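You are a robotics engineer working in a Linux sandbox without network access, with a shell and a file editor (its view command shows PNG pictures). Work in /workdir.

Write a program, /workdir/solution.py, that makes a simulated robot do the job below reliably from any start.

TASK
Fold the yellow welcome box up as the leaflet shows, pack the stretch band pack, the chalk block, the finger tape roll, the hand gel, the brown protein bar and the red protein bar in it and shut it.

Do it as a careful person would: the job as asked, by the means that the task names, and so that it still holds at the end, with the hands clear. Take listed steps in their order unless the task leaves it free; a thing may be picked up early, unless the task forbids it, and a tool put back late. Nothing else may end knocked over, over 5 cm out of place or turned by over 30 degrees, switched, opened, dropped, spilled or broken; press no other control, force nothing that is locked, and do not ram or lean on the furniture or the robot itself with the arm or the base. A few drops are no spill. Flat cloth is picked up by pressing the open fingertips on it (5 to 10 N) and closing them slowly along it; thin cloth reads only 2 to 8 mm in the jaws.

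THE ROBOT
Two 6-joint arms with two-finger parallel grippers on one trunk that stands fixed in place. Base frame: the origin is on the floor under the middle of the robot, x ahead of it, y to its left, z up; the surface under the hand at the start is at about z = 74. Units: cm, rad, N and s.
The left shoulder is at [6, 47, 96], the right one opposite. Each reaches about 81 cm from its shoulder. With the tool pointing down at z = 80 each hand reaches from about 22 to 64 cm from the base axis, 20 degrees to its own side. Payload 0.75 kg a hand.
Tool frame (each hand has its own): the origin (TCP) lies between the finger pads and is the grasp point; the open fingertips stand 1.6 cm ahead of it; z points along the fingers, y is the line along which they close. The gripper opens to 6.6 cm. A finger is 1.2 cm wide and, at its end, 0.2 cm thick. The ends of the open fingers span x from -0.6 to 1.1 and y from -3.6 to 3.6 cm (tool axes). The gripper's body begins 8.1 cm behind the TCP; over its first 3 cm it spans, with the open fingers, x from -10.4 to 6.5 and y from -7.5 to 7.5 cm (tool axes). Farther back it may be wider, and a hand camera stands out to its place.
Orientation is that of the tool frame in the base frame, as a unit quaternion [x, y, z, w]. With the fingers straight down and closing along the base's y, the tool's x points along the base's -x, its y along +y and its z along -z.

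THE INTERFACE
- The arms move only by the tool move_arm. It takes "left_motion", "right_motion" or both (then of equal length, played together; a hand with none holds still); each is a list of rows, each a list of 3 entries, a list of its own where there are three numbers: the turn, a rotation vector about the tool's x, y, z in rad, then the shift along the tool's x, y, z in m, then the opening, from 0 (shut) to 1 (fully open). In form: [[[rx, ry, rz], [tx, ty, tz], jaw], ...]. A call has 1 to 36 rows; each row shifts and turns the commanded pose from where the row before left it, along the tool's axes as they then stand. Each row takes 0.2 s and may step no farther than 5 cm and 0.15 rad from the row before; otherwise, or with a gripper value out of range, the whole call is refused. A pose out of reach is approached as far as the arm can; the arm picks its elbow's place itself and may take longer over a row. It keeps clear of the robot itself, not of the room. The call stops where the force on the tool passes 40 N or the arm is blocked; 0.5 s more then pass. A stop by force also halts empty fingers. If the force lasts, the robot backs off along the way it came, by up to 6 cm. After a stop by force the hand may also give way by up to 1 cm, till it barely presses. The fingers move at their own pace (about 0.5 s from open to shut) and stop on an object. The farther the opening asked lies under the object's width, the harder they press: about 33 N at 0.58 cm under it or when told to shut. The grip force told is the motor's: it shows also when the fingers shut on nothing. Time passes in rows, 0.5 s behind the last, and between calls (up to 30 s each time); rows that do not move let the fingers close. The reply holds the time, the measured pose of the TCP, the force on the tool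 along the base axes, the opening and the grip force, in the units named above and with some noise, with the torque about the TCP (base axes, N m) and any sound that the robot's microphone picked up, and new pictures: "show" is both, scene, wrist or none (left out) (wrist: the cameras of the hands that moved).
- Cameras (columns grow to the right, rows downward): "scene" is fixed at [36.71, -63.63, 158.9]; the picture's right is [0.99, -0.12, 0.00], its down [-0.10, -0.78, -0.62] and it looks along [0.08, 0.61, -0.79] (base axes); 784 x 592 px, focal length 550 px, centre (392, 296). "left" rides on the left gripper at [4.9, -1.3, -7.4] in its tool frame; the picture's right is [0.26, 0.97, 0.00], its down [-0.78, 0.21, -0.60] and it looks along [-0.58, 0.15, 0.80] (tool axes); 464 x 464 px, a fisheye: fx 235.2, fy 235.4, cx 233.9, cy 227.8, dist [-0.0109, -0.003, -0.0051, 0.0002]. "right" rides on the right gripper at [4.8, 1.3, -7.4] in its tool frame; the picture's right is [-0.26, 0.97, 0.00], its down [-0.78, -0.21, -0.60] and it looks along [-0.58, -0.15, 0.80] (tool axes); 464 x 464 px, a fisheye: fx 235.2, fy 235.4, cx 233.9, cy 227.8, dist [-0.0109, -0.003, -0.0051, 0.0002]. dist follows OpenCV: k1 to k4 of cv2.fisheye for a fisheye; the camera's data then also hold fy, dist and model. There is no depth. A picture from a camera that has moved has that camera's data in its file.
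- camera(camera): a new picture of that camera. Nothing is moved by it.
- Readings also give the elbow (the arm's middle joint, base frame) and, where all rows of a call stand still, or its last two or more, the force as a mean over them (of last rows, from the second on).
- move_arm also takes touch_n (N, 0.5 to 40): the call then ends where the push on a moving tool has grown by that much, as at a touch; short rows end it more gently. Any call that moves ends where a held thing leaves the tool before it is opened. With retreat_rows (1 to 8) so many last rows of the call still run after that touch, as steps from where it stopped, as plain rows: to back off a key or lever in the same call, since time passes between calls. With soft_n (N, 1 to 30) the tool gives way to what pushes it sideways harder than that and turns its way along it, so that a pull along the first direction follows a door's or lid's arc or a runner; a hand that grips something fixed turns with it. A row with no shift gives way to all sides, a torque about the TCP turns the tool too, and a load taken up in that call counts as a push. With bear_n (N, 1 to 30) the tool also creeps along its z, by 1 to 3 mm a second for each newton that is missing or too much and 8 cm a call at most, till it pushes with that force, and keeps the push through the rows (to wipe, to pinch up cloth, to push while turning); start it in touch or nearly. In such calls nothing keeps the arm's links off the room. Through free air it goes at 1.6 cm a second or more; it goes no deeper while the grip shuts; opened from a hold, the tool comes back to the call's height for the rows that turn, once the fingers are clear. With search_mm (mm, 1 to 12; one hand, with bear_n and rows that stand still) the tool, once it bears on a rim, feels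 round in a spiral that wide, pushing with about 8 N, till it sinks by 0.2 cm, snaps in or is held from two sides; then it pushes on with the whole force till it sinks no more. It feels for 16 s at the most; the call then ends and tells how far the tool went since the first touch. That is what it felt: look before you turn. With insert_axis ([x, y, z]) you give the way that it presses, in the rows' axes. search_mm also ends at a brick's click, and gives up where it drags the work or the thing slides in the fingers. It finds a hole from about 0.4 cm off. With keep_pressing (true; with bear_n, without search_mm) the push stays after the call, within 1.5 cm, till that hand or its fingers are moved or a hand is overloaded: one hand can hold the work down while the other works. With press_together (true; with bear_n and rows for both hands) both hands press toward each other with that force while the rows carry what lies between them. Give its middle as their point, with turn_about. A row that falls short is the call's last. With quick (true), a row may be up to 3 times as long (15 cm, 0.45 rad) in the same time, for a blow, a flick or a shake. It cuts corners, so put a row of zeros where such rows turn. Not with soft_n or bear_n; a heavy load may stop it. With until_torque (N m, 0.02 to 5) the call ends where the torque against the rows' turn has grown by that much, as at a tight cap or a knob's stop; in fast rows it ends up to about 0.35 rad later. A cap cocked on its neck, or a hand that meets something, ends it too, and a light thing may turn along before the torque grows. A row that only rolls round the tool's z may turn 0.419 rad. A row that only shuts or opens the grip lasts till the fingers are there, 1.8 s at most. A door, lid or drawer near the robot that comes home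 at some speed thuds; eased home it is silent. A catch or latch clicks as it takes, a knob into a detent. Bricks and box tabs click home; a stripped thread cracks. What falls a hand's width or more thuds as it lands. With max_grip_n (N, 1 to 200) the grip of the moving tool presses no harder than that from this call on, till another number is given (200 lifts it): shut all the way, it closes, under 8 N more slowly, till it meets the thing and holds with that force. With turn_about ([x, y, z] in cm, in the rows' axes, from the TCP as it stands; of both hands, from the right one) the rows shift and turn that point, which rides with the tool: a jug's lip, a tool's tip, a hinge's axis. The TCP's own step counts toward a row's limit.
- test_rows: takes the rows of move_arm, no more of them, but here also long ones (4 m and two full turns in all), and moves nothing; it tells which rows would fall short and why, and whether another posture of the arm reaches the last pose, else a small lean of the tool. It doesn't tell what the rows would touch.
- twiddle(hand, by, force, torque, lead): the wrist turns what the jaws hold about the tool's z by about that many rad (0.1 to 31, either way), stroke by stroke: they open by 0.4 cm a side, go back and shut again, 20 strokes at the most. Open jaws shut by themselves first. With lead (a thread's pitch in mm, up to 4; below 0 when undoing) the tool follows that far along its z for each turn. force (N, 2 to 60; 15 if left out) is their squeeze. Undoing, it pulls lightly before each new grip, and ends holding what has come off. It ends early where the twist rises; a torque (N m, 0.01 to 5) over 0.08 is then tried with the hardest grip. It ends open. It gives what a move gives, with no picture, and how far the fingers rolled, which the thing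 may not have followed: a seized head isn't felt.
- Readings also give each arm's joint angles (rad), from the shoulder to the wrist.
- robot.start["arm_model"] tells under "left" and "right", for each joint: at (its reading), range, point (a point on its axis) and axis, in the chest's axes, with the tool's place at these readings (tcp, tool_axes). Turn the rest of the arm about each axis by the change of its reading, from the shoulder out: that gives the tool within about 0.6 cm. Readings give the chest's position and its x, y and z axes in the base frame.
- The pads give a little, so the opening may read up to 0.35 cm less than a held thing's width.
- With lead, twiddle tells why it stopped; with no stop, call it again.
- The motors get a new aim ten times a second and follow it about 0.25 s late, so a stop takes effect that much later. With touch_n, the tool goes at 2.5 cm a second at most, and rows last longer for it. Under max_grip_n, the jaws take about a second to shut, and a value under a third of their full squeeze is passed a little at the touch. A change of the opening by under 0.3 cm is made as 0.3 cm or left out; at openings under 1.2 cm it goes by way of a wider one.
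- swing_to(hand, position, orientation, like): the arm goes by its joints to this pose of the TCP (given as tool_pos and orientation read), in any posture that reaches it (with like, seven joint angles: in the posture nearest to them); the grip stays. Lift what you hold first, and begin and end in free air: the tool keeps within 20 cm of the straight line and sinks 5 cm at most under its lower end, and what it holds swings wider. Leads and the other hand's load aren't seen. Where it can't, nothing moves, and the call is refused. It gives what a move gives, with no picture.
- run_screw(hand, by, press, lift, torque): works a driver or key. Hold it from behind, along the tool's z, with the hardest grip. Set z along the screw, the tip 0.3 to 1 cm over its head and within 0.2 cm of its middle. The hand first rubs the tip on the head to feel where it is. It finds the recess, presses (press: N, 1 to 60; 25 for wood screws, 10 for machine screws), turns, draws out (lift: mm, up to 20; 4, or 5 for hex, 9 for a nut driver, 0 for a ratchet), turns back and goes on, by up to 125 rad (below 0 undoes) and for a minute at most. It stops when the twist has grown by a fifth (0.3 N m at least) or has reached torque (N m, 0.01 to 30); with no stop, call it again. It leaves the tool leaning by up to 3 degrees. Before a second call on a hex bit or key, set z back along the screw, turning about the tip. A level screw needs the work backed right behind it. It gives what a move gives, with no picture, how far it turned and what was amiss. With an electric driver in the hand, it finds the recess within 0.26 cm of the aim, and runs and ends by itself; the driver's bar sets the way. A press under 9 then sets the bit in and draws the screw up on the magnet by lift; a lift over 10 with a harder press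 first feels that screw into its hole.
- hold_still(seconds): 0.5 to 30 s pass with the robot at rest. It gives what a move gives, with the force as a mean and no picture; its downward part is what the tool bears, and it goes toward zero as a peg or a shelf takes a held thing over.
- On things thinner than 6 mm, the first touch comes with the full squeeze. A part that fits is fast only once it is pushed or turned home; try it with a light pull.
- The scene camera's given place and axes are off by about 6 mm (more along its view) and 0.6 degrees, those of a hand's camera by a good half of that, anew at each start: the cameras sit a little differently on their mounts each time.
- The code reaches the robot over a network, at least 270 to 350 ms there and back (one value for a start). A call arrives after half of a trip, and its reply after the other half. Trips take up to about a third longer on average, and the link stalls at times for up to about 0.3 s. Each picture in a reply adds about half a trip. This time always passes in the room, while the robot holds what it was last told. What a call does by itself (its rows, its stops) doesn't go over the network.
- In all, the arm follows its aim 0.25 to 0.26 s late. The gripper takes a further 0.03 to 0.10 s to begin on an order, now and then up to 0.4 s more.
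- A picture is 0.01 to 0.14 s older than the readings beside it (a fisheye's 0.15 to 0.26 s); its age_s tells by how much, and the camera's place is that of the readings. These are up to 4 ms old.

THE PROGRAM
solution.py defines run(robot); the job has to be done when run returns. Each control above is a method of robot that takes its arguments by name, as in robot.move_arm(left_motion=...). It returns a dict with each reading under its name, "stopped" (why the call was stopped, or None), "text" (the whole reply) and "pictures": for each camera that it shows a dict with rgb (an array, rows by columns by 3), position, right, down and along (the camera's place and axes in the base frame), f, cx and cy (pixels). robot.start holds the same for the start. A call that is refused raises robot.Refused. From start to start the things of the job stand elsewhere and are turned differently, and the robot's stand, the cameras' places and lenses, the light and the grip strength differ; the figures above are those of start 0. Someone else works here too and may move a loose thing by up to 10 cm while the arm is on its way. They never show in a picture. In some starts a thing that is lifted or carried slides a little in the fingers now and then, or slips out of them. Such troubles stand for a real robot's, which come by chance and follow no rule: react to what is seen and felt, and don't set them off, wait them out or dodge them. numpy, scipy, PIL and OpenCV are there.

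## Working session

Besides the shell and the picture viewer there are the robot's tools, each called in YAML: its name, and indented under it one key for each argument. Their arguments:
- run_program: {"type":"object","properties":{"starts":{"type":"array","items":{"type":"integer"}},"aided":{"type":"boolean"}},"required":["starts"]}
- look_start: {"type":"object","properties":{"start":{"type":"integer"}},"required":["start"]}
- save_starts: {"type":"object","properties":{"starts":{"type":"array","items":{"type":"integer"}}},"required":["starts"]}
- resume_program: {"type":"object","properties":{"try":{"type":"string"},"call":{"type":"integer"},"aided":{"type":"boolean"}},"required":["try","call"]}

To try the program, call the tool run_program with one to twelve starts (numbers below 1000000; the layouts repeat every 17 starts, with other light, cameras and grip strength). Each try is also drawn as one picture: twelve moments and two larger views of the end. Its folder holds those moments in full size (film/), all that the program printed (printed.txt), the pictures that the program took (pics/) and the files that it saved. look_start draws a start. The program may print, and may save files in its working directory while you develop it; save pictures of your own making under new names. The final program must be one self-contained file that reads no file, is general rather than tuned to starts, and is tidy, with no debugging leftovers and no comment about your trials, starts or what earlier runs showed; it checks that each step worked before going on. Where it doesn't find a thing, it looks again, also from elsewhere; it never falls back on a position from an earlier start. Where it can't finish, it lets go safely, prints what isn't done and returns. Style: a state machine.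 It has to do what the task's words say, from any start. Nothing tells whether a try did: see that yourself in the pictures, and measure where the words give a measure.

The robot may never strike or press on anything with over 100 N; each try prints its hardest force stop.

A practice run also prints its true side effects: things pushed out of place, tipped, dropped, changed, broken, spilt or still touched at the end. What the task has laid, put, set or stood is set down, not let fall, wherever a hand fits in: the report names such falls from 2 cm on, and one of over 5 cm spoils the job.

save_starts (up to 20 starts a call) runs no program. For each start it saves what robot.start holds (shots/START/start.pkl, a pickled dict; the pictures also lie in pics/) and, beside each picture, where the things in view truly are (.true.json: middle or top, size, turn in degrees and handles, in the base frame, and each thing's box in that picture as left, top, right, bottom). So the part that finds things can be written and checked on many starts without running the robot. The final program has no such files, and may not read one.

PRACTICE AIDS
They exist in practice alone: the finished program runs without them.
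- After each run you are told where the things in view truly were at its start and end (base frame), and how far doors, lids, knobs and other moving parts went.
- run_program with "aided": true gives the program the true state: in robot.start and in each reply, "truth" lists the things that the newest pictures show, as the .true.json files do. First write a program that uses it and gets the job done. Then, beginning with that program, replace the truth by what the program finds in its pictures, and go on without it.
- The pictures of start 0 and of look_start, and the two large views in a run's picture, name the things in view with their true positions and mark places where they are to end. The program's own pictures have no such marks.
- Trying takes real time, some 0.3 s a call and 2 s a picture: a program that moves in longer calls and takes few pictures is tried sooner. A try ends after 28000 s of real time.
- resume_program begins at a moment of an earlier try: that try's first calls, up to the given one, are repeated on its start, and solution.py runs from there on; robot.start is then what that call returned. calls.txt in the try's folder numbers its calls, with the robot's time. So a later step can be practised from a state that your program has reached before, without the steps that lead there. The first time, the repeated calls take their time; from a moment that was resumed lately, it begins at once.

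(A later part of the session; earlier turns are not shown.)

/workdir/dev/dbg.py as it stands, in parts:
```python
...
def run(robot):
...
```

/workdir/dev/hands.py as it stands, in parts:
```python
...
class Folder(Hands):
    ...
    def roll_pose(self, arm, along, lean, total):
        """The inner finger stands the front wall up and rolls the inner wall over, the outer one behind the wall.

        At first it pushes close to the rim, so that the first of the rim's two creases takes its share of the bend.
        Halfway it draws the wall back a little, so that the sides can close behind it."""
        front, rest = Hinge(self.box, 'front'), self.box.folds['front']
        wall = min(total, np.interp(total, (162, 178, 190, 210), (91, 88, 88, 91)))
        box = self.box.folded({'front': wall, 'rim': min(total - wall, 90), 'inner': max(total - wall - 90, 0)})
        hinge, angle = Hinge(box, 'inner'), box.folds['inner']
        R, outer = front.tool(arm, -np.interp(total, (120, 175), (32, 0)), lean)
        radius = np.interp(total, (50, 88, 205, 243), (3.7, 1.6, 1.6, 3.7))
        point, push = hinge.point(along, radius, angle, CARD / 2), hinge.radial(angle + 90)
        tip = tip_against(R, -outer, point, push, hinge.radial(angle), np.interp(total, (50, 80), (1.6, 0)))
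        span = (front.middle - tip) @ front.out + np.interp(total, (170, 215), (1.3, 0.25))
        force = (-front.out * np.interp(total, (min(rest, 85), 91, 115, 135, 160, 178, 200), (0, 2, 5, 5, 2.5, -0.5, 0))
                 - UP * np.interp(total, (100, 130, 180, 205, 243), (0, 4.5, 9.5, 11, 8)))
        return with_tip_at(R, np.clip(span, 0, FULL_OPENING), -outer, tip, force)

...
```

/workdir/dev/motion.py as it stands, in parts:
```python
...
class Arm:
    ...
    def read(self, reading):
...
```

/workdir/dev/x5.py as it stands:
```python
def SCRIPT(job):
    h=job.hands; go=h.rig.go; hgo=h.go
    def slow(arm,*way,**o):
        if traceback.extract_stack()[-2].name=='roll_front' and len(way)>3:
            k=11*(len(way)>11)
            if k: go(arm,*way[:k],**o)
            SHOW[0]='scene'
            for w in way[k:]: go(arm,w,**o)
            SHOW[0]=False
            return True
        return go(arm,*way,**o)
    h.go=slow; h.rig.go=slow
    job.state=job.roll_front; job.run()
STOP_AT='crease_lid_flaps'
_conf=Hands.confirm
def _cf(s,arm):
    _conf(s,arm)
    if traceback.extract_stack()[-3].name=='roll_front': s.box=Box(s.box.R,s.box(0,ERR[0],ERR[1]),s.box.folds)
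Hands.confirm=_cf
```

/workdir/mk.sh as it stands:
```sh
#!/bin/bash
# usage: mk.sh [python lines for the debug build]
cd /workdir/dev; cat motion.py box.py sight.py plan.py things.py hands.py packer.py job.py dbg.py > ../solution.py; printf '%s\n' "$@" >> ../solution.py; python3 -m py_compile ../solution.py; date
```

```bash
cd /workdir; sed -n '/MARK raise_front/,$p' runs/096_start147/dbg.txt | sed 's/ [fn]be=[-0-9]*//g' | grep -v 'set_to_work [lr]' | cut -c1-190 | head -90
```

```text
== MARK raise_front #141 t=399
#141   choose set_to_work [0, 20, 0, 1, 33, 22, 60, 15] [2.7  1.91] 2.8s
#147   V [40.55 -5.08] 13.6 q 1.0 {} T 40.5 -5.3 13/0 fs=85 ns=87
#148 start_flap l d [-0.11  0.05  0.09] F [-4.  4.  3.] op 6.60 
#149 start_flap l d [-0.23  0.08  0.08] F [-7.  8. 12.] op 6.60 
#150 start_flap l d [-0.27 -0.11  0.06] F [-7. 11.  4.] op 6.60 
#151 start_flap l d [-0.21 -0.07  0.01] F [-11.  21.  16.] op 6.60 r d [ 0.26 -0.15  0.21] F [ 3. -3. 29.] op 0.00 
#152 start_flap l d [-0.05 -0.61  0.42] F [-8. 19. 11.] op 6.60 
#153 start_flap l d [0.14 0.08 0.05] F [ 5. -5. -4.] op 6.60 r d [ 0.26 -0.16  0.21] F [ 5.  2. 33.] op 0.00 
#154 fold_flap l d [-0.17  0.28 -0.08] F [-6.  8.  9.] op 6.60 
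#155 fold_flap l d [-0.21 -0.33  0.4 ] F [-6.  9.  2.] op 6.60 
#156 fold_flap l d [-0.06  0.26  0.21] F [ 6. -6. -2.] op 6.60 
#159   V [40.44 -5.17] 13.8 q 0.93 0.95 {'front': 39} T 40.5 -5.3 13/0 ffe=89 fs=85 front=39 inner=19 rim=1
== MARK roll_front #159 t=447
#159   choose set_to_work [0, 0, 32, 22, 0, 15] [2.41 1.65] 2.7s
#165   V [40.54 -4.87] 13.6 q 0.7 0.7 0.94 0.34 0.67 0.7 {} T 40.5 -5.3 13/0 fs=85 inner=19 ns=87 rim=1
#166 roll_front l d [-0.17  0.17  0.25] F [-4.  4.  4.] op 0.00 
#168 roll_front l d [-0.39  0.25 -0.66] F [-3.  4.  8.] op 2.91 
#170 roll_front l d [-0.45 -0.1  -0.26] F [ 1. -3.  7.] op 2.94 
#171 clamp_front l d [-0.06  0.39 -0.38] F [ 4. -7.  3.] op 2.97 
#172 clamp_front l d [0.21 0.16 0.08] F [ 3. -3. -4.] op 1.65 
#173 clamp_front l d [-0.13  0.51 -0.91] F [-5.  8.  5.] op 2.04 
#174 clamp_front l d [ 0.11 -0.55  0.44] F [-1.  3. -2.] op 0.81 
#175 clamp_front l d [-0.19  0.18 -0.47] F [-1.  2. 12.] op 0.84 
#176 clamp_front l d [-0.2   0.17 -0.47] F [-3.  4.  7.] op 0.87 
#177 clamp_front l d [-0.18  0.15 -0.47] F [1. 0. 6.] op 0.90 
#178 clamp_front l d [-0.07 -0.03 -0.23] F [-1.  3. -3.] op 6.60 
#181   V [40.86 -5.3 ] 13.3 q 0.79 0.76 0.78 0.79 0.98 0.98 0.82 0.69 {'front': 50, 'inner': 62} T 40.8 -5.6 13/0 ffe=88 fs=85 front=52 inner=78 rim=31
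!! #181 roll_front: the front wall springs open again
#185   V [40.85 -5.29] 13.3 q 0.81 0.78 0.69 0.81 0.99 0.99 0.77 0.76 {'front': 50, 'inner': 62} T 40.8 -5.6 13/0 ffe=88 fs=85 front=52 inner=78 rim=31
== MARK roll_front2 #185 t=513
#185   choose set_to_work [0, 0, 25, 10, 0, 15] [3.2  1.61] 0.7s
#190   V [40.79 -5.4 ] 13.4 q 0.75 {} T 40.8 -5.6 13/0 fs=85 front=52 inner=78 ns=87 rim=31
#191 roll_front l d [-0.18 -0.18  0.26] F [-3.  4.  4.] op 6.60 
#192 roll_front l d [-0.22  0.3  -0.84] F [-2.  3.  3.] op 2.91 
#194 roll_front l d [-0.41  0.38 -0.9 ] F [ 1. -0.  5.] op 2.91 
#195 clamp_front l d [-0.11  0.17 -0.58] F [ 4. -7.  1.] op 2.91 
#196 clamp_front l d [ 0.25 -0.19  0.78] F [ 2. -3. -4.] op 0.81 
#197 clamp_front l d [-0.5   0.62 -1.06] F [0. 0. 2.] op 0.84 
#198 clamp_front l d [-0.58  0.75 -0.96] F [-5.  7.  1.] op 0.87 
#199 clamp_front l d [-0.46  0.63 -0.94] F [-0. -0. -1.] op 0.90 
#200 clamp_front l d [-0.03  0.11  0.25] F [ 1. -2. -3.] op 6.60 
#204   V [40.98 -5.66] 12.7 q 0.99 0.99 0.78 0.82 0.99 0.99 0.85 0.73 {'front': 50, 'inner': 62} T 40.9 -5.9 13/0 ffe=88 fs=85 front=52 inner=78 nfe=88 ns=87 rim=32
!! #204 roll_front: the front wall springs open again
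#208   V [40.97 -5.64] 12.7 q 0.96 0.97 0.62 0.78 0.96 0.97 0.69 0.82 {'front': 50, 'inner': 62} T 40.9 -5.9 13/0 ffe=88 fs=85 front=52 inner=78 nfe=88 ns=87 rim=32
== MARK roll_front3 #208 t=564
#208   choose set_to_work [0, 0, 25, 10, 0, 15] [3.2  1.63] 0.7s
#213   V [41.   -5.71] 12.9 q 0.76 {} T 41.0 -5.8 13/0 fs=85 front=52 inner=78 ns=87 rim=32
#214 roll_front l d [-0.01  0.09  0.37] F [-3.  4.  3.] op 6.60 
#215 roll_front l d [-0.24  0.17 -0.86] F [-4.  5.  5.] op 2.70 
#217 roll_front l d [-0.52  0.32 -0.85] F [ 1. -2.  5.] op 2.97 
#218 clamp_front l d [-0.25  0.38 -0.76] F [ 6. -9. -0.] op 3.03 
#219 clamp_front l d [ 0.26 -0.2   0.78] F [-0. -0. -4.] op 2.37 
#220 clamp_front l d [-0.17  0.31 -0.87] F [-5.  7.  3.] op 2.70 
#221 clamp_front l d [ 0.31 -0.33  0.43] F [-3.  4. -2.] op 2.34 
#222 clamp_front l d [-0.44  0.49 -0.79] F [  7. -10.  -4.] op 2.64 
#223 clamp_front l d [ 0.29 -0.36  1.3 ] F [ 0. -1. -4.] op 2.34 
#224 clamp_front l d [-0.2   0.26 -0.89] F [-7.  9.  6.] op 2.70 
#225 clamp_front l d [ 0.3  -0.39  0.12] F [ 5. -6. -4.] op 2.31 
#226 clamp_front l d [-0.56  0.7  -0.7 ] F [ 3. -5. -3.] op 2.61 
#227 clamp_front l d [ 0.28 -0.33  0.96] F [ 1. -0. -4.] op 2.31 
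#228 clamp_front l d [-0.12  0.25 -0.88] F [-6.  9.  3.] op 2.70 
#229 clamp_front l d [ 0.23 -0.36  0.44] F [ 0.  0. -3.] op 2.31 
#230 clamp_front l d [-0.34  0.34 -0.36] F [ 5. -6. -2.] op 2.70 
#231 clamp_front l d [ 0.2  -0.35  0.69] F [ 0. -0. -4.] op 2.28 
#232 clamp_front l d [-0.15  0.21 -0.82] F [ 2. -3.  3.] op 2.61 
#233 clamp_front l d [ 0.19 -0.26  0.51] F [ 0.  0. -2.] op 2.28 
#234 clamp_front l d [-0.18  0.25 -0.6 ] F [ 3. -3. 13.] op 2.28 
#235 clamp_front l d [-0.18  0.25 -0.6 ] F [ 4. -5.  9.] op 2.31 
#236 clamp_front l d [-0.19  0.26 -0.59] F [ 1. -1.  5.] op 2.31 
#237 clamp_front l d [-0.16  0.26 -0.38] F [-2.  3. -2.] op 6.60 
#240   V [41.   -5.71] 12.9 q 0.02 0.03 0.02 0.03 0.02 0.03 0.02 0.03 0.09 0.09 0.17 0.14 0.09 0.09 0.06 0.17 0.12 0.14 0.07 0.07 0.04 0.06 0.11 0.1 {'front': 90, 'inner': 90} T 35.5 -10.1 -
!! #240 roll_front: the box is not seen as expected
#244   V [41.   -5.71] 12.9 q 0.02 0.04 0.03 0.03 0.02 0.04 0.02 0.03 0.09 0.08 0.17 0.13 0.09 0.08 0.07 0.17 0.12 0.14 0.07 0.08 0.05 0.05 0.1 0.1 {'front': 90, 'inner': 90} T 35.5 -10.1 -4
!! #244 roll_front: the box is not seen as expected
#248   V [41.   -5.71] 12.9 q 0.02 0.04 0.03 0.03 0.02 0.04 0.02 0.03 0.1 0.07 0.16 0.13 0.1 0.07 0.07 0.15 0.11 0.14 0.08 0.08 0.05 0.05 0.11 0.1 {'front': 90, 'inner': 90} T 35.5 -10.1 -45
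!! #248 roll_front: the box is not seen as expected
== MARK give_up #250 t=660
!! #250 Not done: the box is not folded up; the stretch band pack is not packed; the chalk block is not packed; the finger tape roll is not packed; the hand gel is not packed; the brown prot
```

```bash
cd /workdir && for d in runs/096_*; do echo $d $(grep -A14 'MARK roll_front ' $d/dbg.txt | grep -E ' V ' | head -1 | grep -o 'inner=[0-9]*\|rim=[0-9]*\|front=[0-9]*') '|' $(grep ' roll_front l' $d/dbg.txt | sed -n '2,3p' | cut -d' ' -f5-) '|' $(grep "'front'.*'inner'" $d/dbg.txt | head -1 | grep -o 'inner=[0-9]*\|rim=[0-9]*\|front=[0-9]*'); done
```

```text
runs/096_start143 inner=14 rim=4 | [-0.22 0. 0.16] F [-4. 6. 15.] op 2.83 [-0.35 0.16 -0.31] F [ 2. -2. 7.] op 2.78 | front=90 inner=99 rim=80
runs/096_start144 inner=16 rim=3 | [-0.1 -0.01 -0.54] F [-3. 6. 7.] op 2.84 [-0.25 0.12 -0.59] F [ 1. -2. 7.] op 2.80 | front=90 inner=103 rim=76
runs/096_start145 inner=14 rim=3 | [ 0.01 0.15 -0.4 ] F [-2. 5. 8.] op 2.73 [-0.23 0.24 -0.82] F [ 2. -2. 5.] op 2.86 | front=90 inner=102 rim=77
runs/096_start146 inner=14 rim=3 | [-0.21 0.14 -0.44] F [-1. 3. 10.] op 2.91 [-0.49 0.34 -0.75] F [ 1. -2. 6.] op 2.94 | front=90 inner=99 rim=80
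runs/096_start147 inner=19 rim=1 | [-0.39 0.25 -0.66] F [-3. 4. 8.] op 2.91 [-0.45 -0.1 -0.26] F [ 1. -3. 7.] op 2.94 | front=52 inner=78 rim=31
runs/096_start148 inner=15 rim=3 | [0.02 0.22 0.44] F [-4. 6. 15.] op 2.89 [-0.15 0.12 -0.28] F [-0. -1. 7.] op 2.92 | front=90 inner=104 rim=75
runs/096_start149 inner=17 rim=2 | [ 0.09 0.2 -0.32] F [-2. 3. 10.] op 2.78 [0. 0. 0.] F [-2. 3. 1.] op 2.89 | front=90 inner=104 rim=75
runs/096_start150 inner=16 rim=3 | [-0.2 0.17 -0.4 ] F [-3. 5. 9.] op 2.93 [-0.41 0.43 -0.84] F [ 2. -1. 6.] op 2.93 | front=90 inner=103 rim=76
runs/096_start151 inner=16 rim=3 | [-0.14 0.03 -0.16] F [-4. 4. 11.] op 2.94 [-0.38 0.19 -0.62] F [ 1. -2. 7.] op 2.90 | front=90 inner=108 rim=70
runs/096_start152 inner=16 rim=4 | [-0.17 0.12 -0.05] F [-4. 6. 12.] op 2.74 [0. 0. 0.] F [-2. 3. 1.] op 2.85 | front=90 inner=102 rim=77
runs/096_start153 inner=16 rim=3 | [-0.1 0.16 -0.13] F [-3. 5. 11.] op 2.91 [-0.32 0.39 -0.81] F [ 2. -3. 6.] op 2.65 | front=90 inner=99 rim=80
runs/096_start154 inner=17 rim=2 | [-0.13 0.13 -0.42] F [-3. 4. 9.] op 2.91 [-0.29 0.24 -0.64] F [ 1. -2. 6.] op 2.83 | front=90 inner=103 rim=76
```

```bash
cd /workdir && for d in runs/080_* runs/086_*; do echo $d $(grep -A14 'MARK roll_front ' $d/dbg.txt | grep -E ' V ' | head -1 | grep -o 'inner=[0-9]*\|rim=[0-9]*\|front=[0-9]*') '|' $(grep ' roll_front l' $d/dbg.txt | sed -n '2,2p' | cut -d' ' -f5-) '|' $(grep "'front'.*'inner'" $d/dbg.txt | head -1 | grep -o 'inner=[0-9]*\|rim=[0-9]*\|front=[0-9]*'); done; grep -h "MARK roll_front " runs/096_start147/dbg.txt runs/096_start151/dbg.txt
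```

```text
runs/080_start120 inner=16 rim=2 | [-0.08 0.18 -0.24] F [-1. 2. 10.] op 2.41 | front=90 inner=99 rim=80
runs/080_start121 inner=16 rim=3 | [-0.09 0.1 -0.25] F [-2. 4. 10.] op 2.48 | front=90 inner=104 rim=76
runs/080_start122 inner=17 rim=3 | [-0.02 0.31 -0.11] F [-1. 3. 12.] op 2.54 | front=50 inner=49 rim=55
runs/080_start123 inner=16 rim=3 | [-0.04 0.23 -0.24] F [-2. 4. 11.] op 2.53 | front=90 inner=102 rim=76
runs/080_start126 inner=14 rim=3 | [-0.2 -0.13 -0.18] F [-1. 1. 11.] op 2.38 | front=50 inner=54 rim=55
runs/080_start127 inner=13 rim=4 | [0.04 0.01 0.69] F [-6. 10. 22.] op 2.43 | front=90 inner=109 rim=70
runs/080_start128 inner=16 rim=2 | [0.11 0.05 0.78] F [-5. 8. 19.] op 2.28 | front=90 inner=104 rim=74
runs/080_start129 inner=17 rim=2 | [ 0.04 0.21 -0.24] F [-2. 6. 12.] op 2.48 | front=90 inner=98 rim=82
runs/086_start130 inner=19 rim=2 | [-0.01 0.03 0.73] F [-8. 12. 22.] op 2.29 | front=90 inner=102 rim=77
runs/086_start131 inner=13 rim=6 | [0.07 0. 0.07] F [-1. 2. 9.] op 2.51 | front=90 inner=102 rim=77
runs/086_start132 inner=12 rim=6 | [-0.07 0.14 0.93] F [-4. 7. 22.] op 2.38 | front=54 inner=12 rim=46
runs/086_start133 inner=17 rim=3 | [ 0.03 0.18 -0.34] F [-3. 6. 10.] op 2.35 | front=90 inner=102 rim=77
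runs/086_start134 inner=17 rim=2 | [ 0.02 0.11 -0.39] F [-4. 6. 10.] op 2.41 | front=90 inner=103 rim=76
runs/086_start135 | |
runs/086_start136 inner=18 rim=2 | [ 0.02 0.14 -0.25] F [-3. 5. 10.] op 2.41 | front=90 inner=102 rim=77
runs/086_start137 inner=16 rim=3 | [-0.13 0.02 0.02] F [ 1. 1. 11.] op 2.52 | front=90 inner=99 rim=80
runs/086_start138 inner=15 rim=4 | [-0.24 0.18 -0.17] F [-1. 3. 11.] op 2.38 | front=90 inner=101 rim=78
runs/086_start139 front=41 inner=14 rim=2 | [ 0.09 -0.07 0.8 ] F [-6. 10. 21.] op 2.42 | front=90 inner=102 rim=77
runs/086_start140 inner=15 rim=3 | [-0.01 0.18 -0.23] F [-1. 2. 9.] op 2.52 | front=90 inner=101 rim=78
runs/086_start141 inner=19 rim=2 | [-0.1 0.15 -0.42] F [-3. 5. 9.] op 2.48 | front=90 inner=102 rim=78
== MARK roll_front #159 t=447
== MARK roll_front #186 t=497
```

```bash
cd /workdir && python3 - <<'E'
s=open('/workdir/dev/hands.py').read()
s=s.replace("(3.7, 1.6, 1.6, 3.7)","(3.7, 1.15, 1.15, 3.7)").replace("(0, 4.5, 9.5, 11, 8)","(0, 5, 10.5, 11.5, 8)")
open('/workdir/dev/hands.py','w').write(s)
E
./mk.sh "RESUME=('096_start147','roll_front')" "TRIES=2" "ERR=(0,0)" "$(cat dev/x5.py)"
```

```text
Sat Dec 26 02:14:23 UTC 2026
```

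resume_program:
  try: "096_start147"
  call: 159
  aided: true

```text
start 147: the program ran to its end; ended at 547 s after 51 calls; force stops 0; side effects: none; picture: runs/097_start147/film.png
truly, at the start (base frame, cm): yellow welcome box middle [41.0, -3.5, 74.1], turned 167.0 degrees; stretch band pack middle [49.1, 32.9, 75.0], turned 14.0 degrees; yellow welcome box inside top [41.0, -3.7, 74.3], turned 167.0 degrees; chalk block middle [47.5, 22.2, 75.1], turned -65.0 degrees; finger tape roll middle [59.7, 35.1, 75.2], turned -83.0 degrees; hand gel middle [57.9, 25.6, 75.0], turned 10.0 degrees; brown protein bar middle [33.8, 22.7, 74.9], turned 10.0 degrees; red protein bar middle [34.6, 33.3, 74.9], turned 13.0 degrees; yellow welcome box right side middle [28.0, -0.4, 74.1], turned to 0.0 degrees (shut 90.0, open 0.0); yellow welcome box right front ear middle [30.6, 10.6, 74.1], turned to -0.0 degrees (shut 90.0, open 0.0); yellow welcome box right back ear middle [25.4, -11.3, 74.1], turned to 0.0 degrees (shut 90.0, open 0.0); yellow welcome box front wall middle [43.7, 7.6, 74.1], turned to -0.0 degrees (shut 90.0, open 0.0); yellow welcome box wall top middle [44.4, 10.6, 74.1], turned to -0.0 degrees (shut 90.0, open 0.0); yellow welcome box back wall middle [38.4, -14.6, 74.1], turned to -0.0 degrees (shut 90.0, open 0.0); yellow welcome box inner wall middle [45.1, 13.6, 74.1], turned to -0.0 degrees (shut 90.0, open 0.0); yellow welcome box right lid wing middle [23.7, -22.7, 74.1], turned to 0.0 degrees (shut 90.0, open 0.0)
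truly, at the end (base frame, cm): yellow welcome box middle [40.4, -4.2, 74.2], turned -167.0 degrees; stretch band pack middle [49.1, 32.9, 75.0], turned 14.0 degrees; yellow welcome box inside top [40.4, -4.4, 74.3], turned -167.0 degrees; chalk block middle [47.5, 22.2, 75.1], turned -65.0 degrees; finger tape roll middle [59.7, 35.1, 75.2], turned -83.0 degrees; hand gel middle [57.9, 25.6, 75.0], turned 10.0 degrees; brown protein bar middle [33.8, 22.7, 74.9], turned 10.0 degrees; red protein bar middle [34.6, 33.3, 74.9], turned 13.0 degrees; yellow welcome box wall top middle [38.5, 3.9, 79.7], turned to 85.1 degrees (shut 90.0, open 0.0); yellow welcome box inner wall middle [38.6, 3.6, 77.0], turned to 94.1 degrees (shut 90.0, open 0.0); yellow welcome box front wall middle [38.4, 4.3, 76.9], turned to 89.5 degrees (shut 90.0, open 0.0); yellow welcome box right front ear middle [31.0, 2.2, 77.0], turned to 89.6 degrees (shut 90.0, open 0.0); yellow welcome box left back ear middle [49.9, -10.7, 77.0], turned to 88.0 degrees (shut 90.0, open 0.0); yellow welcome box back wall middle [43.0, -15.3, 74.2], turned to -0.1 degrees (shut 90.0, open 0.0); yellow welcome box right back ear middle [34.7, -14.1, 77.0], turned to 88.9 degrees (shut 90.0, open 0.0); yellow welcome box right side middle [30.0, -6.6, 76.9], turned to 88.9 degrees (shut 90.0, open 0.0)
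truly, parts that move: yellow welcome box right side turns from 90 (shut) to 0 (open) degrees: 0 at the start, 0 to 145 on the way, 88.9 at the end; yellow welcome box right front ear turns from 90 (shut) to 0 (open) degrees: -0 at the start, -24.2 to 149.5 on the way, 89.6 at the end; yellow welcome box right back ear turns from 90 (shut) to 0 (open) degrees: 0 at the start, -10.7 to 150.6 on the way, 88.9 at the end; yellow welcome box front wall turns from 90 (shut) to 0 (open) degrees: -0 at the start, -0.1 to 90.5 on the way, 89.5 at the end; yellow welcome box wall top turns from 90 (shut) to 0 (open) degrees: -0 at the start, -0 to 95.6 on the way, 85.1 at the end; yellow welcome box back wall turns from 90 (shut) to 0 (open) degrees: -0 at the start, -0.2 to 0.2 on the way, -0.1 at the end; yellow welcome box inner wall turns from 90 (shut) to 0 (open) degrees: -0 at the start, -0 to 107.8 on the way, 94.1 at the end; yellow welcome box right lid wing turns from 90 (shut) to 0 (open) degrees: 0 at the start, 0 to 0.4 on the way, 0.4 at the end
```

```bash
cd /workdir && cat runs/097_start147/dbg.txt | cut -c1-200 | sed -n '12,65p' | sed 's/fbe=[0-9]* //;s/nbe=[0-9]* //;s/slow l d//'
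```

```text
#168  [-0.1  -0.28  0.41] F [-4.  7.  7.] op 2.70 T 40.6 -5.2 13/0 ffe=91 front=90 inner=38 nfe=90 rim=12
#169  [-0.08 -0.3   0.54] F [-3.  7. 10.] op 2.73 T 40.6 -5.2 13/0 ffe=91 front=90 inner=42 nfe=90 rim=14
#170  [-0.09 -0.3   0.47] F [-3.  4. 10.] op 3.06 T 40.6 -5.2 13/0 ffe=91 front=90 inner=45 nfe=92 rim=20
#171  [-0.06 -0.41  0.42] F [ 5. -3.  2.] op 2.46 T 40.6 -5.2 13/0 ffe=91 front=90 inner=34 nfe=91 rim=15
#172  [-0.16 -0.47  0.26] F [ 5. -4. -2.] op 1.80 T 40.6 -5.2 13/0 ffe=89 front=89 inner=25 nfe=90 rim=10
#173  [-0.17 -0.41  0.18] F [ 3. -5. -3.] op 1.08 T 40.6 -5.2 13/0 ffe=89 front=83 inner=24 nfe=89 rim=9
#174  [-0.12 -0.21  0.22] F [ 4. -6. -2.] op 0.00 T 40.6 -5.2 13/0 ffe=89 front=68 inner=23 nfe=89 rim=8
#175  [-0.21 -0.34  0.29] F [-4.  7.  3.] op 1.11 T 40.6 -5.2 13/0 ffe=89 front=83 inner=24 nfe=89 rim=8
#176  [-0.21 -0.4   0.36] F [-4.  7.  2.] op 1.50 T 40.6 -5.2 13/0 ffe=89 front=86 inner=24 nfe=89 rim=8
#177  [-0.25 -0.45  0.43] F [-4.  7.  2.] op 1.77 T 40.6 -5.2 13/0 ffe=89 front=88 inner=24 nfe=89 rim=8
#178  [-0.24 -0.54  0.46] F [-3.  5.  5.] op 2.07 T 40.6 -5.2 13/0 ffe=90 front=90 inner=24 nfe=90 rim=9
#179  [-0.24 -0.48  0.42] F [-4.  6.  5.] op 2.37 T 40.6 -5.2 13/0 ffe=91 front=90 inner=29 nfe=90 rim=12
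#180  [-0.23 -0.51  0.45] F [-3.  7.  7.] op 2.40 T 40.6 -5.2 13/0 ffe=91 front=90 inner=34 nfe=90 rim=15
#181  [-0.23 -0.38  0.43] F [-4.  7.  8.] op 2.82 T 40.5 -5.2 13/0 ffe=91 front=90 inner=39 nfe=91 rim=18
#182  [-0.23 -0.41  0.48] F [-3.  5. 10.] op 2.82 T 40.5 -5.2 13/0 ffe=91 front=90 inner=44 nfe=91 rim=21
#183  [-0.22 -0.39  0.4 ] F [-2.  4.  9.] op 3.15 T 40.5 -5.2 13/0 ffe=92 front=90 inner=49 nfe=92 rim=27
#184  [-0.34  0.02 -0.13] F [-3.  4.  9.] op 2.88 T 40.5 -5.2 13/0 ffe=89 front=82 inner=58 nfe=89 rim=51
#185  [-0.32 -0.02  0.09] F [-4.  4. 13.] op 2.61 T 40.5 -5.2 13/0 ffe=88 front=82 inner=58 nfe=89 rim=53
#186  [-0.32  0.01  0.03] F [-3.  5. 12.] op 2.58 T 40.5 -5.2 13/0 ffe=89 front=82 inner=58 nfe=89 rim=59
#187  [-0.31 -0.02 -0.03] F [-2.  4. 12.] op 2.34 T 40.5 -5.2 13/0 ffe=89 front=83 inner=58 nfe=89 rim=65
#188  [-0.33  0.07 -0.13] F [-3.  4. 13.] op 2.34 T 40.5 -5.2 13/0 ffe=89 front=85 inner=58 nfe=89 rim=74
#189 slow r d [ 0.24 -0.09 -0.13] F [ 2.  1. -3.] op 0.00 
#190  [-0.55  0.3  -0.9 ] F [-4.  4.  7.] op 2.76 T 40.3 -4.6 13/0 ffe=90 fs=89 front=88 inner=56 nfe=90 ns=89 rim=87
#191  [-0.56  0.31 -0.8 ] F [-5.  6.  7.] op 2.76 T 40.3 -4.6 13/0 ffe=90 fs=89 front=88 inner=58 nfe=90 ns=89 rim=89
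#192  [-0.55  0.29 -0.86] F [-4.  5.  5.] op 3.09 T 40.3 -4.6 13/0 ffe=90 fs=89 front=88 inner=60 nfe=90 ns=89 rim=91
#193  [-0.55  0.24 -0.81] F [ 2. -3.  5.] op 2.88 T 40.3 -4.5 13/0 ffe=90 fs=89 front=89 inner=63 nfe=90 ns=89 rim=92
#194  [-0.27  0.38 -0.54] F [ 6. -8. -0.] op 2.91 
#195  [ 0.4  -0.21  1.  ] F [-2.  2. -2.] op 0.84 
#196  [-0.22  0.39 -0.95] F [ 1. -2.  7.] op 0.87 
#197  [-0.27  0.53 -0.96] F [-3.  4.  1.] op 0.90 
#198  [-0.12  0.33 -0.88] F [ 0. -0.  0.] op 0.90 
#199  [ 0.23 -0.02 -0.11] F [ 3. -4. -3.] op 6.60 
#200  [ 0.32 -0.01  0.1 ] F [ 0.  1. -3.] op 6.60 
#201  [-0.13 -0.   -0.26] F [-2.  2.  1.] op 6.60 
#202  [-0.13 -0.02 -0.25] F [-3.  4. -0.] op 6.60 
#202   V [40.58 -4.25] 13.2 q 0.82 0.82 0.98 0.98 0.72 0.81 0.85 0.78 {'front': 88, 'inner': 90} T 40.5 -4.4 13/0 ffe=90 fs=89 front=90 inner=103 nfe=90 rim=76
== MARK lock_front #202 t=534
#203  [0.14 0.04 0.06] F [ 6. -9. -2.] op 0.00 
#204  [0.09 0.11 0.07] F [ 6. -9. -2.] op 0.00 
#204   V [40.61 -4.05] 13.1 q 0.88 {} T 40.5 -4.4 13/0 ffe=90 front=90 inner=103 nfe=90 rim=76
#205  [0.07 0.04 0.3 ] F [ 1. -1.  1.] op 0.00 
#206  [-0.03  0.1  -0.22] F [-6.  8.  0.] op 0.00 
#207  [-0.22 -0.18 -0.15] F [ 6. -7. -2.] op 0.00 
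#208 heard: click, click
#208  [-0.14 -0.27  0.06] F [ 5. -7. 24.] op 0.00 
#209  [-0.29 -0.06 -0.14] F [-0.  1. -2.] op 0.00 
#210  [-0.16 -0.19  0.21] F [ 3. -5. -2.] op 0.00 
```

```bash
cd /workdir && python3 - <<'E'
s=open('/workdir/dev/hands.py').read()
s=s.replace("(50, 88, 205, 243), (3.7, 1.15, 1.15, 3.7)","(50, 88, 150, 180, 205, 243), (3.7, 1.1, 1.1, 0.95, 0.95, 3.7)")
open('/workdir/dev/hands.py','w').write(s)
E
./mk.sh "RESUME=('096_start147','roll_front')" "TRIES=1" "ERR=(-0.4,0.15)" "$(cat dev/x5.py)"
```

```text
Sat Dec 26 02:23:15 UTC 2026
```

resume_program:
  try: "096_start147"
  call: 159
  aided: true

```text
start 147: the program ran to its end; ended at 545 s after 49 calls; force stops 0; side effects: none; picture: runs/098_start147/film.png
truly, at the start (base frame, cm): yellow welcome box middle [41.0, -3.5, 74.1], turned 167.0 degrees; stretch band pack middle [49.1, 32.9, 75.0], turned 14.0 degrees; yellow welcome box inside top [41.0, -3.7, 74.3], turned 167.0 degrees; chalk block middle [47.5, 22.2, 75.1], turned -65.0 degrees; finger tape roll middle [59.7, 35.1, 75.2], turned -83.0 degrees; hand gel middle [57.9, 25.6, 75.0], turned 10.0 degrees; brown protein bar middle [33.8, 22.7, 74.9], turned 10.0 degrees; red protein bar middle [34.6, 33.3, 74.9], turned 13.0 degrees; yellow welcome box right side middle [28.0, -0.4, 74.1], turned to 0.0 degrees (shut 90.0, open 0.0); yellow welcome box right front ear middle [30.6, 10.6, 74.1], turned to -0.0 degrees (shut 90.0, open 0.0); yellow welcome box right back ear middle [25.4, -11.3, 74.1], turned to 0.0 degrees (shut 90.0, open 0.0); yellow welcome box front wall middle [43.7, 7.6, 74.1], turned to -0.0 degrees (shut 90.0, open 0.0); yellow welcome box wall top middle [44.4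, 10.6, 74.1], turned to -0.0 degrees (shut 90.0, open 0.0); yellow welcome box back wall middle [38.4, -14.6, 74.1], turned to -0.0 degrees (shut 90.0, open 0.0); yellow welcome box inner wall middle [45.1, 13.6, 74.1], turned to -0.0 degrees (shut 90.0, open 0.0); yellow welcome box right lid wing middle [23.7, -22.7, 74.1], turned to 0.0 degrees (shut 90.0, open 0.0)
truly, at the end (base frame, cm): yellow welcome box middle [40.9, -6.2, 74.2], turned -167.0 degrees; stretch band pack middle [49.1, 32.9, 75.0], turned 14.0 degrees; yellow welcome box inside top [41.0, -6.4, 74.3], turned -167.0 degrees; chalk block middle [47.5, 22.2, 75.1], turned -65.0 degrees; finger tape roll middle [59.7, 35.1, 75.2], turned -83.0 degrees; hand gel middle [57.9, 25.6, 75.0], turned 10.0 degrees; brown protein bar middle [33.8, 22.7, 74.9], turned 10.0 degrees; red protein bar middle [34.6, 33.3, 74.9], turned 13.0 degrees; yellow welcome box right lid wing middle [34.2, -31.1, 74.2], turned to 0.3 degrees (shut 90.0, open 0.0); yellow welcome box right back ear middle [35.2, -16.2, 77.1], turned to 89.0 degrees (shut 90.0, open 0.0); yellow welcome box lid middle [46.1, -27.9, 74.1], turned to 0.0 degrees (shut 90.0, open 0.0); yellow welcome box lid flap middle [48.5, -38.1, 74.2], turned to 0.4 degrees (shut 90.0, open 0.0); star collar middle [45.5, 46.0, 74.9], turned -56.0 degrees; dumbbell bar middle [36.5, 52.0, 76.1], turned 89.0 degrees; yellow welcome box back wall middle [43.6, -17.3, 74.2], turned to -0.0 degrees (shut 90.0, open 0.0); yellow welcome box right side middle [30.4, -8.7, 76.9], turned to 86.6 degrees (shut 90.0, open 0.0)
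truly, parts that move: yellow welcome box right side turns from 90 (shut) to 0 (open) degrees: 0 at the start, 0 to 88.8 on the way, 86.6 at the end; yellow welcome box right front ear turns from 90 (shut) to 0 (open) degrees: -0 at the start, -0 to 92.4 on the way, 88.3 at the end; yellow welcome box right back ear turns from 90 (shut) to 0 (open) degrees: 0 at the start, 0 to 89.7 on the way, 89 at the end; yellow welcome box front wall turns from 90 (shut) to 0 (open) degrees: -0 at the start, -0 to 90.6 on the way, 52.1 at the end; yellow welcome box wall top turns from 90 (shut) to 0 (open) degrees: -0 at the start, -0 to 59.8 on the way, 32.2 at the end; yellow welcome box back wall turns from 90 (shut) to 0 (open) degrees: -0 at the start, -2.8 to 0.2 on the way, -0 at the end; yellow welcome box inner wall turns from 90 (shut) to 0 (open) degrees: -0 at the start, -0 to 131.6 on the way, 77.4 at the end; yellow welcome box right lid wing turns from 90 (shut) to 0 (open) degrees: 0 at the start, 0 to 0.3 on the way, 0.3 at the end
#205 roll_front: the front wall springs open again
#207 Not done: the box is not folded up; the stretch band pack is not packed; the chalk block is not packed; the finger tape roll is not packed; the hand gel is not packed; the brown protein bar is not packed; the red protein bar is not packed; the lid is not shut
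```

```bash
cd /workdir && cat runs/098_start147/dbg.txt | cut -c1-200 | sed -n '14p;25,52p' | sed 's/fbe=[0-9]* //;s/nbe=[0-9]* //;s/slow l d//'; ./mk.sh "RESUME=('086_start132','roll_front')" "TRIES=1" "ERR=(0.35,-0.15)" "$(cat dev/x5.py)"
```

```text
#170  [-0.08 -0.21  0.4 ] F [-3.  6.  8.] op 2.73 T 40.5 -5.3 13/0 ffe=92 front=90 inner=49 nfe=92 rim=20
#181  [-0.13 -0.37  0.42] F [-4.  5.  7.] op 2.79 T 40.5 -5.3 13/0 ffe=91 front=90 inner=45 nfe=91 rim=18
#182  [-0.11 -0.43  0.42] F [-1.  3.  8.] op 2.82 T 40.5 -5.3 13/0 ffe=91 front=90 inner=50 nfe=90 rim=20
#183  [-0.16 -0.28  0.22] F [-2.  5. 10.] op 2.82 T 40.5 -5.3 13/0 ffe=89 front=88 inner=65 nfe=89 rim=21
#184  [-0.29  0.26 -0.43] F [-3.  5.  7.] op 2.79 T 40.5 -5.3 13/0 ffe=88 front=82 inner=94 nfe=89 rim=21
#185  [-0.26  0.2  -0.22] F [-3.  4. 10.] op 2.52 T 40.5 -5.3 13/0 ffe=88 front=82 inner=96 nfe=89 rim=21
#186  [-0.24  0.16 -0.21] F [-3.  4. 10.] op 2.25 T 40.5 -5.3 13/0 ffe=89 front=83 inner=100 nfe=89 rim=20
#187  [-0.27  0.23 -0.48] F [ 2. -2.  9.] op 2.22 T 40.5 -5.3 13/0 ffe=89 front=86 inner=110 nfe=89 rim=20
#188  [-0.34  0.33 -0.67] F [-3.  4.  7.] op 2.25 T 40.5 -5.3 13/0 ffe=89 front=88 inner=119 nfe=89 rim=20
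#189 slow r d [ 0.19 -0.09 -0.22] F [ 1.  1. -3.] op 0.00 
#190  [-0.52  0.49 -0.99] F [-4.  5.  6.] op 2.58 T 40.4 -5.0 14/0 ffe=90 fs=88 front=88 inner=126 nfe=90 rim=16
#191  [-0.53  0.45 -0.88] F [-5.  7.  6.] op 2.91 T 40.4 -5.0 14/0 ffe=90 fs=88 front=89 inner=127 nfe=90 ns=88 rim=16
#192  [-0.4   0.3  -0.87] F [ 2. -2.  6.] op 2.88 T 40.5 -5.1 14/0 ffe=90 fs=88 front=90 inner=132 nfe=90 ns=88 rim=16
#193  [-0.4   0.24 -0.37] F [-0.  0.  9.] op 2.88 T 40.5 -5.1 14/0 ffe=90 fs=88 front=90 inner=132 nfe=90 ns=88 rim=19
#194  [-0.22  0.19 -0.56] F [ 2. -4.  6.] op 2.91 
#195  [ 0.12  0.09 -0.07] F [-0. -0. -1.] op 1.62 
#196  [-0.21  0.38 -0.66] F [-5.  7.  2.] op 2.01 
#197  [ 0.4  -0.46  0.68] F [-3.  4. -2.] op 0.81 
#198  [-0.27  0.3  -0.96] F [ 4. -5. 10.] op 0.84 
#199  [-0.3   0.33 -0.95] F [-1.  3.  4.] op 0.87 
#200  [-0.29  0.3  -0.95] F [ 2. -2.  3.] op 0.90 
#201  [-0.04  0.05 -0.25] F [ 0. -0. -3.] op 6.60 
#202  [ 0.09 -0.09  0.37] F [-1.  0. -4.] op 6.60 
#203 slow r d [-0.05 -0.15 -0.02] F [ 5.  3. -0.] op 6.57 
#204  [-0.04 -0.08  0.5 ] F [ 0.  1. -3.] op 6.60 
#205  [ 0.02 -0.18  0.58] F [ 4. -5. -2.] op 6.60 
#205   V [40.78 -5.7 ] 13.6 q 0.81 0.79 0.79 0.79 0.92 0.9 0.76 0.74 {'front': 53, 'inner': 62} T 40.9 -6.2 13/0 ffe=88 fs=85 front=52 inner=77 ns=87 rim=32
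!! #205 roll_front: the front wall springs open again
#206  [ 0.04 -0.2   0.62] F [ 4. -5. -2.] op 6.60 
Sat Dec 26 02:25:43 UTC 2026
```

resume_program:
  try: "086_start132"
  call: 189
  aided: true

```text
start 132: the program ran to its end; ended at 564 s after 33 calls; force stops 0; side effects: none; picture: runs/099_start132/film.png
truly, at the start (base frame, cm): yellow welcome box middle [40.7, -0.6, 74.1], turned -170.0 degrees; stretch band pack middle [47.5, 32.7, 75.0], turned -12.0 degrees; yellow welcome box inside top [40.7, -0.8, 74.3], turned -170.0 degrees; chalk block middle [47.0, 25.0, 75.1], turned -93.0 degrees; finger tape roll middle [56.8, 32.7, 75.2], turned -96.0 degrees; hand gel middle [59.8, 21.4, 75.0], turned -12.0 degrees; brown protein bar middle [33.4, 25.0, 74.9], turned 11.0 degrees; red protein bar middle [33.7, 34.6, 74.9], turned 9.0 degrees; yellow welcome box right side middle [27.4, -2.9, 74.1], turned to 0.0 degrees (shut 90.0, open 0.0); yellow welcome box right front ear middle [25.5, 8.2, 74.1], turned to -0.0 degrees (shut 90.0, open 0.0); star collar middle [45.5, 46.0, 74.9], turned -56.0 degrees; dumbbell bar middle [36.5, 52.0, 76.1], turned 89.0 degrees; small yellow plate middle [56.5, 40.5, 78.6], turned 0.0 degrees; medium green plate middle [56.5, 44.9, 79.6], turned 0.0 degrees; yellow welcome box right back ear middle [29.4, -14.0, 74.1], turned to 0.0 degrees (shut 90.0, open 0.0); yellow welcome box front wall middle [38.7, 10.7, 74.1], turned to -0.0 degrees (shut 90.0, open 0.0)
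truly, at the end (base frame, cm): yellow welcome box middle [41.4, -9.1, 74.1], turned -169.0 degrees; stretch band pack middle [47.5, 32.7, 75.0], turned -12.0 degrees; yellow welcome box inside top [41.5, -9.3, 74.3], turned -169.0 degrees; chalk block middle [47.0, 25.0, 75.1], turned -93.0 degrees; finger tape roll middle [56.8, 32.7, 75.2], turned -96.0 degrees; hand gel middle [59.8, 21.4, 75.0], turned -12.0 degrees; brown protein bar middle [33.4, 25.0, 74.9], turned 11.0 degrees; red protein bar middle [33.7, 34.6, 74.9], turned 9.0 degrees; yellow welcome box right lid wing middle [33.6, -33.7, 74.2], turned to 0.4 degrees (shut 90.0, open 0.0); yellow welcome box right back ear middle [34.3, -19.1, 77.8], turned to 88.9 degrees (shut 90.0, open 0.0); yellow welcome box lid middle [45.7, -31.1, 74.1], turned to 0.0 degrees (shut 90.0, open 0.0); yellow welcome box back wall middle [43.6, -20.4, 74.1], turned to -0.0 degrees (shut 90.0, open 0.0); yellow welcome box lid flap middle [47.7, -41.3, 74.2], turned to 0.3 degrees (shut 90.0, open 0.0); star collar middle [45.5, 46.0, 74.9], turned -56.0 degrees; yellow welcome box right side middle [30.0, -11.4, 76.7], turned to 68.4 degrees (shut 90.0, open 0.0); dumbbell bar middle [36.5, 52.0, 76.1], turned 89.0 degrees
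truly, parts that move: yellow welcome box right side turns from 90 (shut) to 0 (open) degrees: 0 at the start, 0 to 85.1 on the way, 68.4 at the end; yellow welcome box right front ear turns from 90 (shut) to 0 (open) degrees: -0 at the start, -0 to 152.7 on the way, 89.7 at the end; yellow welcome box right back ear turns from 90 (shut) to 0 (open) degrees: 0 at the start, 0 to 89.1 on the way, 88.9 at the end; yellow welcome box front wall turns from 90 (shut) to 0 (open) degrees: -0 at the start, -0 to 107.7 on the way, 60.6 at the end; yellow welcome box back wall turns from 90 (shut) to 0 (open) degrees: 0.2 at the start, 0 to 0.2 on the way, -0 at the end; yellow welcome box left back ear turns from 90 (shut) to 0 (open) degrees: 89.6 at the start, 89.4 to 89.6 on the way, 89.4 at the end; yellow welcome box left side turns from 90 (shut) to 0 (open) degrees: 84.7 at the start, 64.6 to 84.7 on the way, 68.1 at the end; yellow welcome box inner wall turns from 90 (shut) to 0 (open) degrees: 11.8 at the start, 11.8 to 19.6 on the way, 11.8 at the end
#218 roll_front: the inner wall does not go down
#220 Not done: the box is not folded up; the stretch band pack is not packed; the chalk block is not packed; the finger tape roll is not packed; the hand gel is not packed; the brown protein bar is not packed; the red protein bar is not packed; the lid is not shut
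```

```bash
cd /workdir && cat runs/099_start132/dbg.txt | cut -c1-200 | sed -n '12,52p' | sed 's/fbe=[0-9]* //;s/nbe=[0-9]* //;s/slow l d//'
```

```text
#198  [-0.12  0.07  0.23] F [-8. 12.  9.] op 2.58 T 40.7 -5.4 11/0 ffe=118 fs=82 front=93 inner=20 nfe=130 ns=84 rim=18
#199  [-0.12 -0.07  0.37] F [-4.  8. 10.] op 2.64 T 40.7 -5.4 11/0 ffe=126 fs=75 front=97 inner=19 nfe=130 ns=77 rim=14
#200  [-0.1   0.15  0.24] F [-4. 10. 11.] op 2.88 T 40.7 -5.4 11/0 ffe=133 fs=72 front=99 inner=15 nfe=143 ns=76 rim=13
#201  [-0.13  0.25 -0.42] F [ 6. -4. -1.] op 2.56 T 40.7 -5.4 11/0 ffe=113 fs=70 front=97 inner=12 nfe=121 ns=74 rim=8
#202  [-0.3  -0.43  0.18] F [ 5. -3. -2.] op 1.74 T 40.7 -5.4 11/0 ffe=97 front=93 inner=12 nfe=99 ns=74 rim=7
#203  [-0.02 -0.21  0.1 ] F [ 6. -5. -3.] op 1.04 T 40.7 -5.4 11/0 ffe=89 front=86 inner=12 nfe=89 ns=74 rim=7
#204  [-0.23 -0.12  0.03] F [ 5. -6. -4.] op 0.00 T 40.7 -5.4 11/0 ffe=89 front=70 inner=12 nfe=89 ns=74 rim=7
#205  [-0.04 -0.08  0.24] F [-4.  6.  2.] op 1.04 T 40.7 -5.4 11/0 ffe=89 front=84 inner=12 nfe=89 ns=74 rim=7
#206  [-0.14 -0.16  0.29] F [-5.  6.  2.] op 1.44 T 40.7 -5.4 11/0 ffe=89 front=88 inner=12 nfe=89 ns=74 rim=7
#207  [-0.23 -0.22  0.14] F [-5.  7.  3.] op 1.72 T 40.7 -5.4 11/0 ffe=93 front=91 inner=12 nfe=92 ns=74 rim=7
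#208  [-0.2  -0.25  0.07] F [-5.  8.  3.] op 1.98 T 40.7 -5.4 11/0 ffe=101 front=94 inner=12 nfe=103 ns=74 rim=7
#209  [-0.2  -0.18  0.12] F [-4.  9.  4.] op 2.26 T 40.7 -5.4 11/0 ffe=106 front=95 inner=12 nfe=111 ns=74 rim=8
#210  [-0.17 -0.17  0.11] F [-5.  8.  6.] op 2.56 T 40.7 -5.4 11/0 ffe=115 fs=70 front=97 inner=13 nfe=122 ns=73 rim=10
#211  [-0.22  0.02 -0.07] F [-4.  9.  7.] op 2.82 T 40.7 -5.4 11/0 ffe=124 fs=69 front=100 inner=13 nfe=134 ns=73 rim=10
#212  [-0.24  0.16 -0.07] F [-6.  9.  9.] op 2.80 T 40.7 -5.4 11/0 ffe=126 fs=68 front=100 inner=12 nfe=136 ns=72 rim=8
#213  [-0.23  0.12  0.15] F [-5.  8. 11.] op 2.84 T 40.7 -5.4 11/0 ffe=128 fs=67 front=101 inner=12 nfe=138 ns=72 rim=8
#214  [-0.22  0.1   0.4 ] F [-3.  5. 14.] op 2.84 T 40.7 -5.4 11/0 ffe=128 fs=66 front=101 inner=12 nfe=138 ns=71 rim=8
#215  [-0.19  0.05  0.61] F [-4.  6. 17.] op 2.40 T 40.7 -5.4 11/0 ffe=123 fs=66 front=100 inner=12 nfe=132 ns=70 rim=7
#216  [-0.18  0.    0.74] F [-4.  7. 19.] op 2.40 T 40.7 -5.4 11/0 ffe=127 fs=66 front=102 inner=12 nfe=137 ns=70 rim=7
#217  [-0.16 -0.18  0.82] F [-5.  6. 19.] op 2.10 T 40.7 -5.4 11/0 ffe=134 fs=65 front=104 inner=12 nfe=142 ns=69 rim=7
#218  [-0.12 -0.25  0.97] F [-2.  2. 19.] op 2.32 T 40.7 -5.4 11/0 ffe=148 fs=65 front=108 inner=12 nfe=153 ns=66 rim=8
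!! #218 roll_front: the inner wall does not go down
#219  [-0.05  0.06 -0.26] F [ 0.  0. -4.] op 2.36 
#220 slow r d [-0.01 -0.1  -0.02] F [ 5.  3. -2.] op 0.00 
== MARK give_up #220 t=557
!! #220 Not done: the box is not folded up; the stretch band pack is not packed; the chalk block is not packed; the finger tape roll is not packed; the hand gel is not packed; the brown protein bar is
#221  [-0.19  0.1   0.04] F [ 5. -3.  1.] op 6.60 
#222 slow r d [-0.19  0.31 -0.16] F [6. 4. 0.] op 6.60 
```

```bash
cd /workdir && grep -h "MARK crease_sides\|MARK turn_ears " runs/086_start132/dbg.txt; sed -n '/MARK crease_sides /,/MARK turn_ears /p' runs/086_start132/dbg.txt | grep -v "drag\|set_to_work [lr]" | cut -c1-170; cat > dev/x6.py <<'E'
def SCRIPT(job):
    job.peaks.update({'far side':PEAK,'near side':PEAK}); job.run()
E
./mk.sh "RESUME=('086_start132','crease_sides')" "TRIES=1" "PEAK=153" "STOP_AT='roll_front'" "$(cat dev/x6.py)"
```

```text
== MARK crease_sides #23 t=61
== MARK crease_sides2 #71 t=165
== MARK crease_sides3 #91 t=224
== MARK turn_ears #91 t=224
== MARK crease_sides #23 t=61
#27   V [40.43 -0.28] 10.6 q 0.99 {} T 40.7 -0.6 10/0 
#33   V [42.83 -6.38] -19.0 q 0.98 {} T 43.0 -6.9 -20/0 rim=1
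#36   V [42.91 -6.51] -19.0 q 0.94 {} T 43.0 -6.9 -20/0 rim=1
#42   V [42.21 -3.83] -17.1 q 0.97 {} T 42.4 -4.3 -18/0 rim=1
#45   V [42.28 -3.91] -17.0 q 0.97 {} T 42.4 -4.3 -18/0 rim=1
#51   V [42.59 -5.38] -18.7 q 0.98 {} T 42.8 -5.8 -19/0 rim=1
#51   choose set_to_work [3, 10, 20, 1, 10, 28, 30, 0] [1.5  3.13] 0.2s
#56   V [42.69 -5.43] -18.7 q 0.99 {} T 42.8 -5.9 -19/0 rim=1
#57 start_flap r d [-0.13 -0.24 -0.2 ] F [-11.  -6.   2.] op 6.60 
#59 start_flap r d [0.27 0.09 0.08] F [8. 2. 7.] op 6.56 
#60 start_flap r d [0.05 0.22 0.06] F [13.  2. -3.] op 6.60 
#61 start_flap r d [-0.07  0.14  0.04] F [25.  3.  4.] op 6.60 l d [-0.22  0.04  0.13] F [-2. -3. 34.] op 0.00 
#62 start_flap r d [-0.33  0.13  0.25] F [18.  0.  2.] op 6.60 
#63 start_flap r d [ 0.07 -0.03  0.04] F [-11.  -6.   2.] op 6.60 l d [-0.32  0.07  0.16] F [  7. -12.  34.] op 0.00 
#64 fold_flap r d [ 0.13 -0.38 -0.04] F [ 0. -2. 11.] op 6.54 
#65 fold_flap r d [ 0.22 -0.01  0.29] F [8. 1. 3.] op 6.60 
#66 fold_flap r d [ 0.04 -0.01  0.15] F [12.  0.  4.] op 6.60 
#68 fold_flap r d [-0.21 -0.09 -0.04] F [-9. -5.  2.] op 6.60 
#71   V [42.38 -5.45] -19.7 q 1.0 0.97 {'far side': 87} T 42.5 -5.8 -20/0 ffe=-3 fs=84 rim=1
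== MARK crease_sides2 #71 t=165
#71   choose set_to_work [3, 10, 20, 1, 53, 34, 60, 15] [1.87 1.69] 8.0s
#77   V [42.31 -5.78] -19.8 q 0.95 {} T 42.6 -5.9 -20/0 fbe=-3 ffe=-3 fs=84 rim=1
#78 start_flap l d [ 0.07  0.06 -0.02] F [-3.  6.  2.] op 6.60 
#79 start_flap l d [ 0.07 -0.15  0.2 ] F [-1.  5. 10.] op 6.60 
#80 start_flap l d [-0.04 -0.08  0.02] F [-12.  10.   7.] op 6.60 
#81 start_flap l d [ 0.06  0.25 -0.  ] F [-17.  13.  13.] op 6.60 r d [-0.1   0.19  0.17] F [13.  7. 26.] op 0.00 
#82 start_flap l d [-0.03  0.04 -0.13] F [-18.  12.   6.] op 6.60 
#83 start_flap l d [-0.02  0.    0.  ] F [ 4. -6. -4.] op 6.60 r d [-0.06  0.12  0.19] F [ 6.  5. 29.] op 0.00 
#84 fold_flap l d [-0.2   0.06 -0.08] F [-6.  8. 12.] op 6.60 
#85 fold_flap l d [ 0.   -0.05  0.4 ] F [-10.   9.   8.] op 6.60 
#86 fold_flap l d [ 0.16 -0.07  0.26] F [-9.  5. 10.] op 6.60 
#88 fold_flap l d [ 0.03  0.02 -0.19] F [ 7. -7. -4.] op 6.60 
#91   V [42.31 -5.87] -19.2 q 0.95 0.96 {'near side': 84} T 42.6 -6.2 -20/0 fbe=-3 ffe=-3 fs=84 nbe=-5 ns=85
== MARK crease_sides3 #91 t=224
== MARK turn_ears #91 t=224
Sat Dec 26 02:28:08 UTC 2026
```

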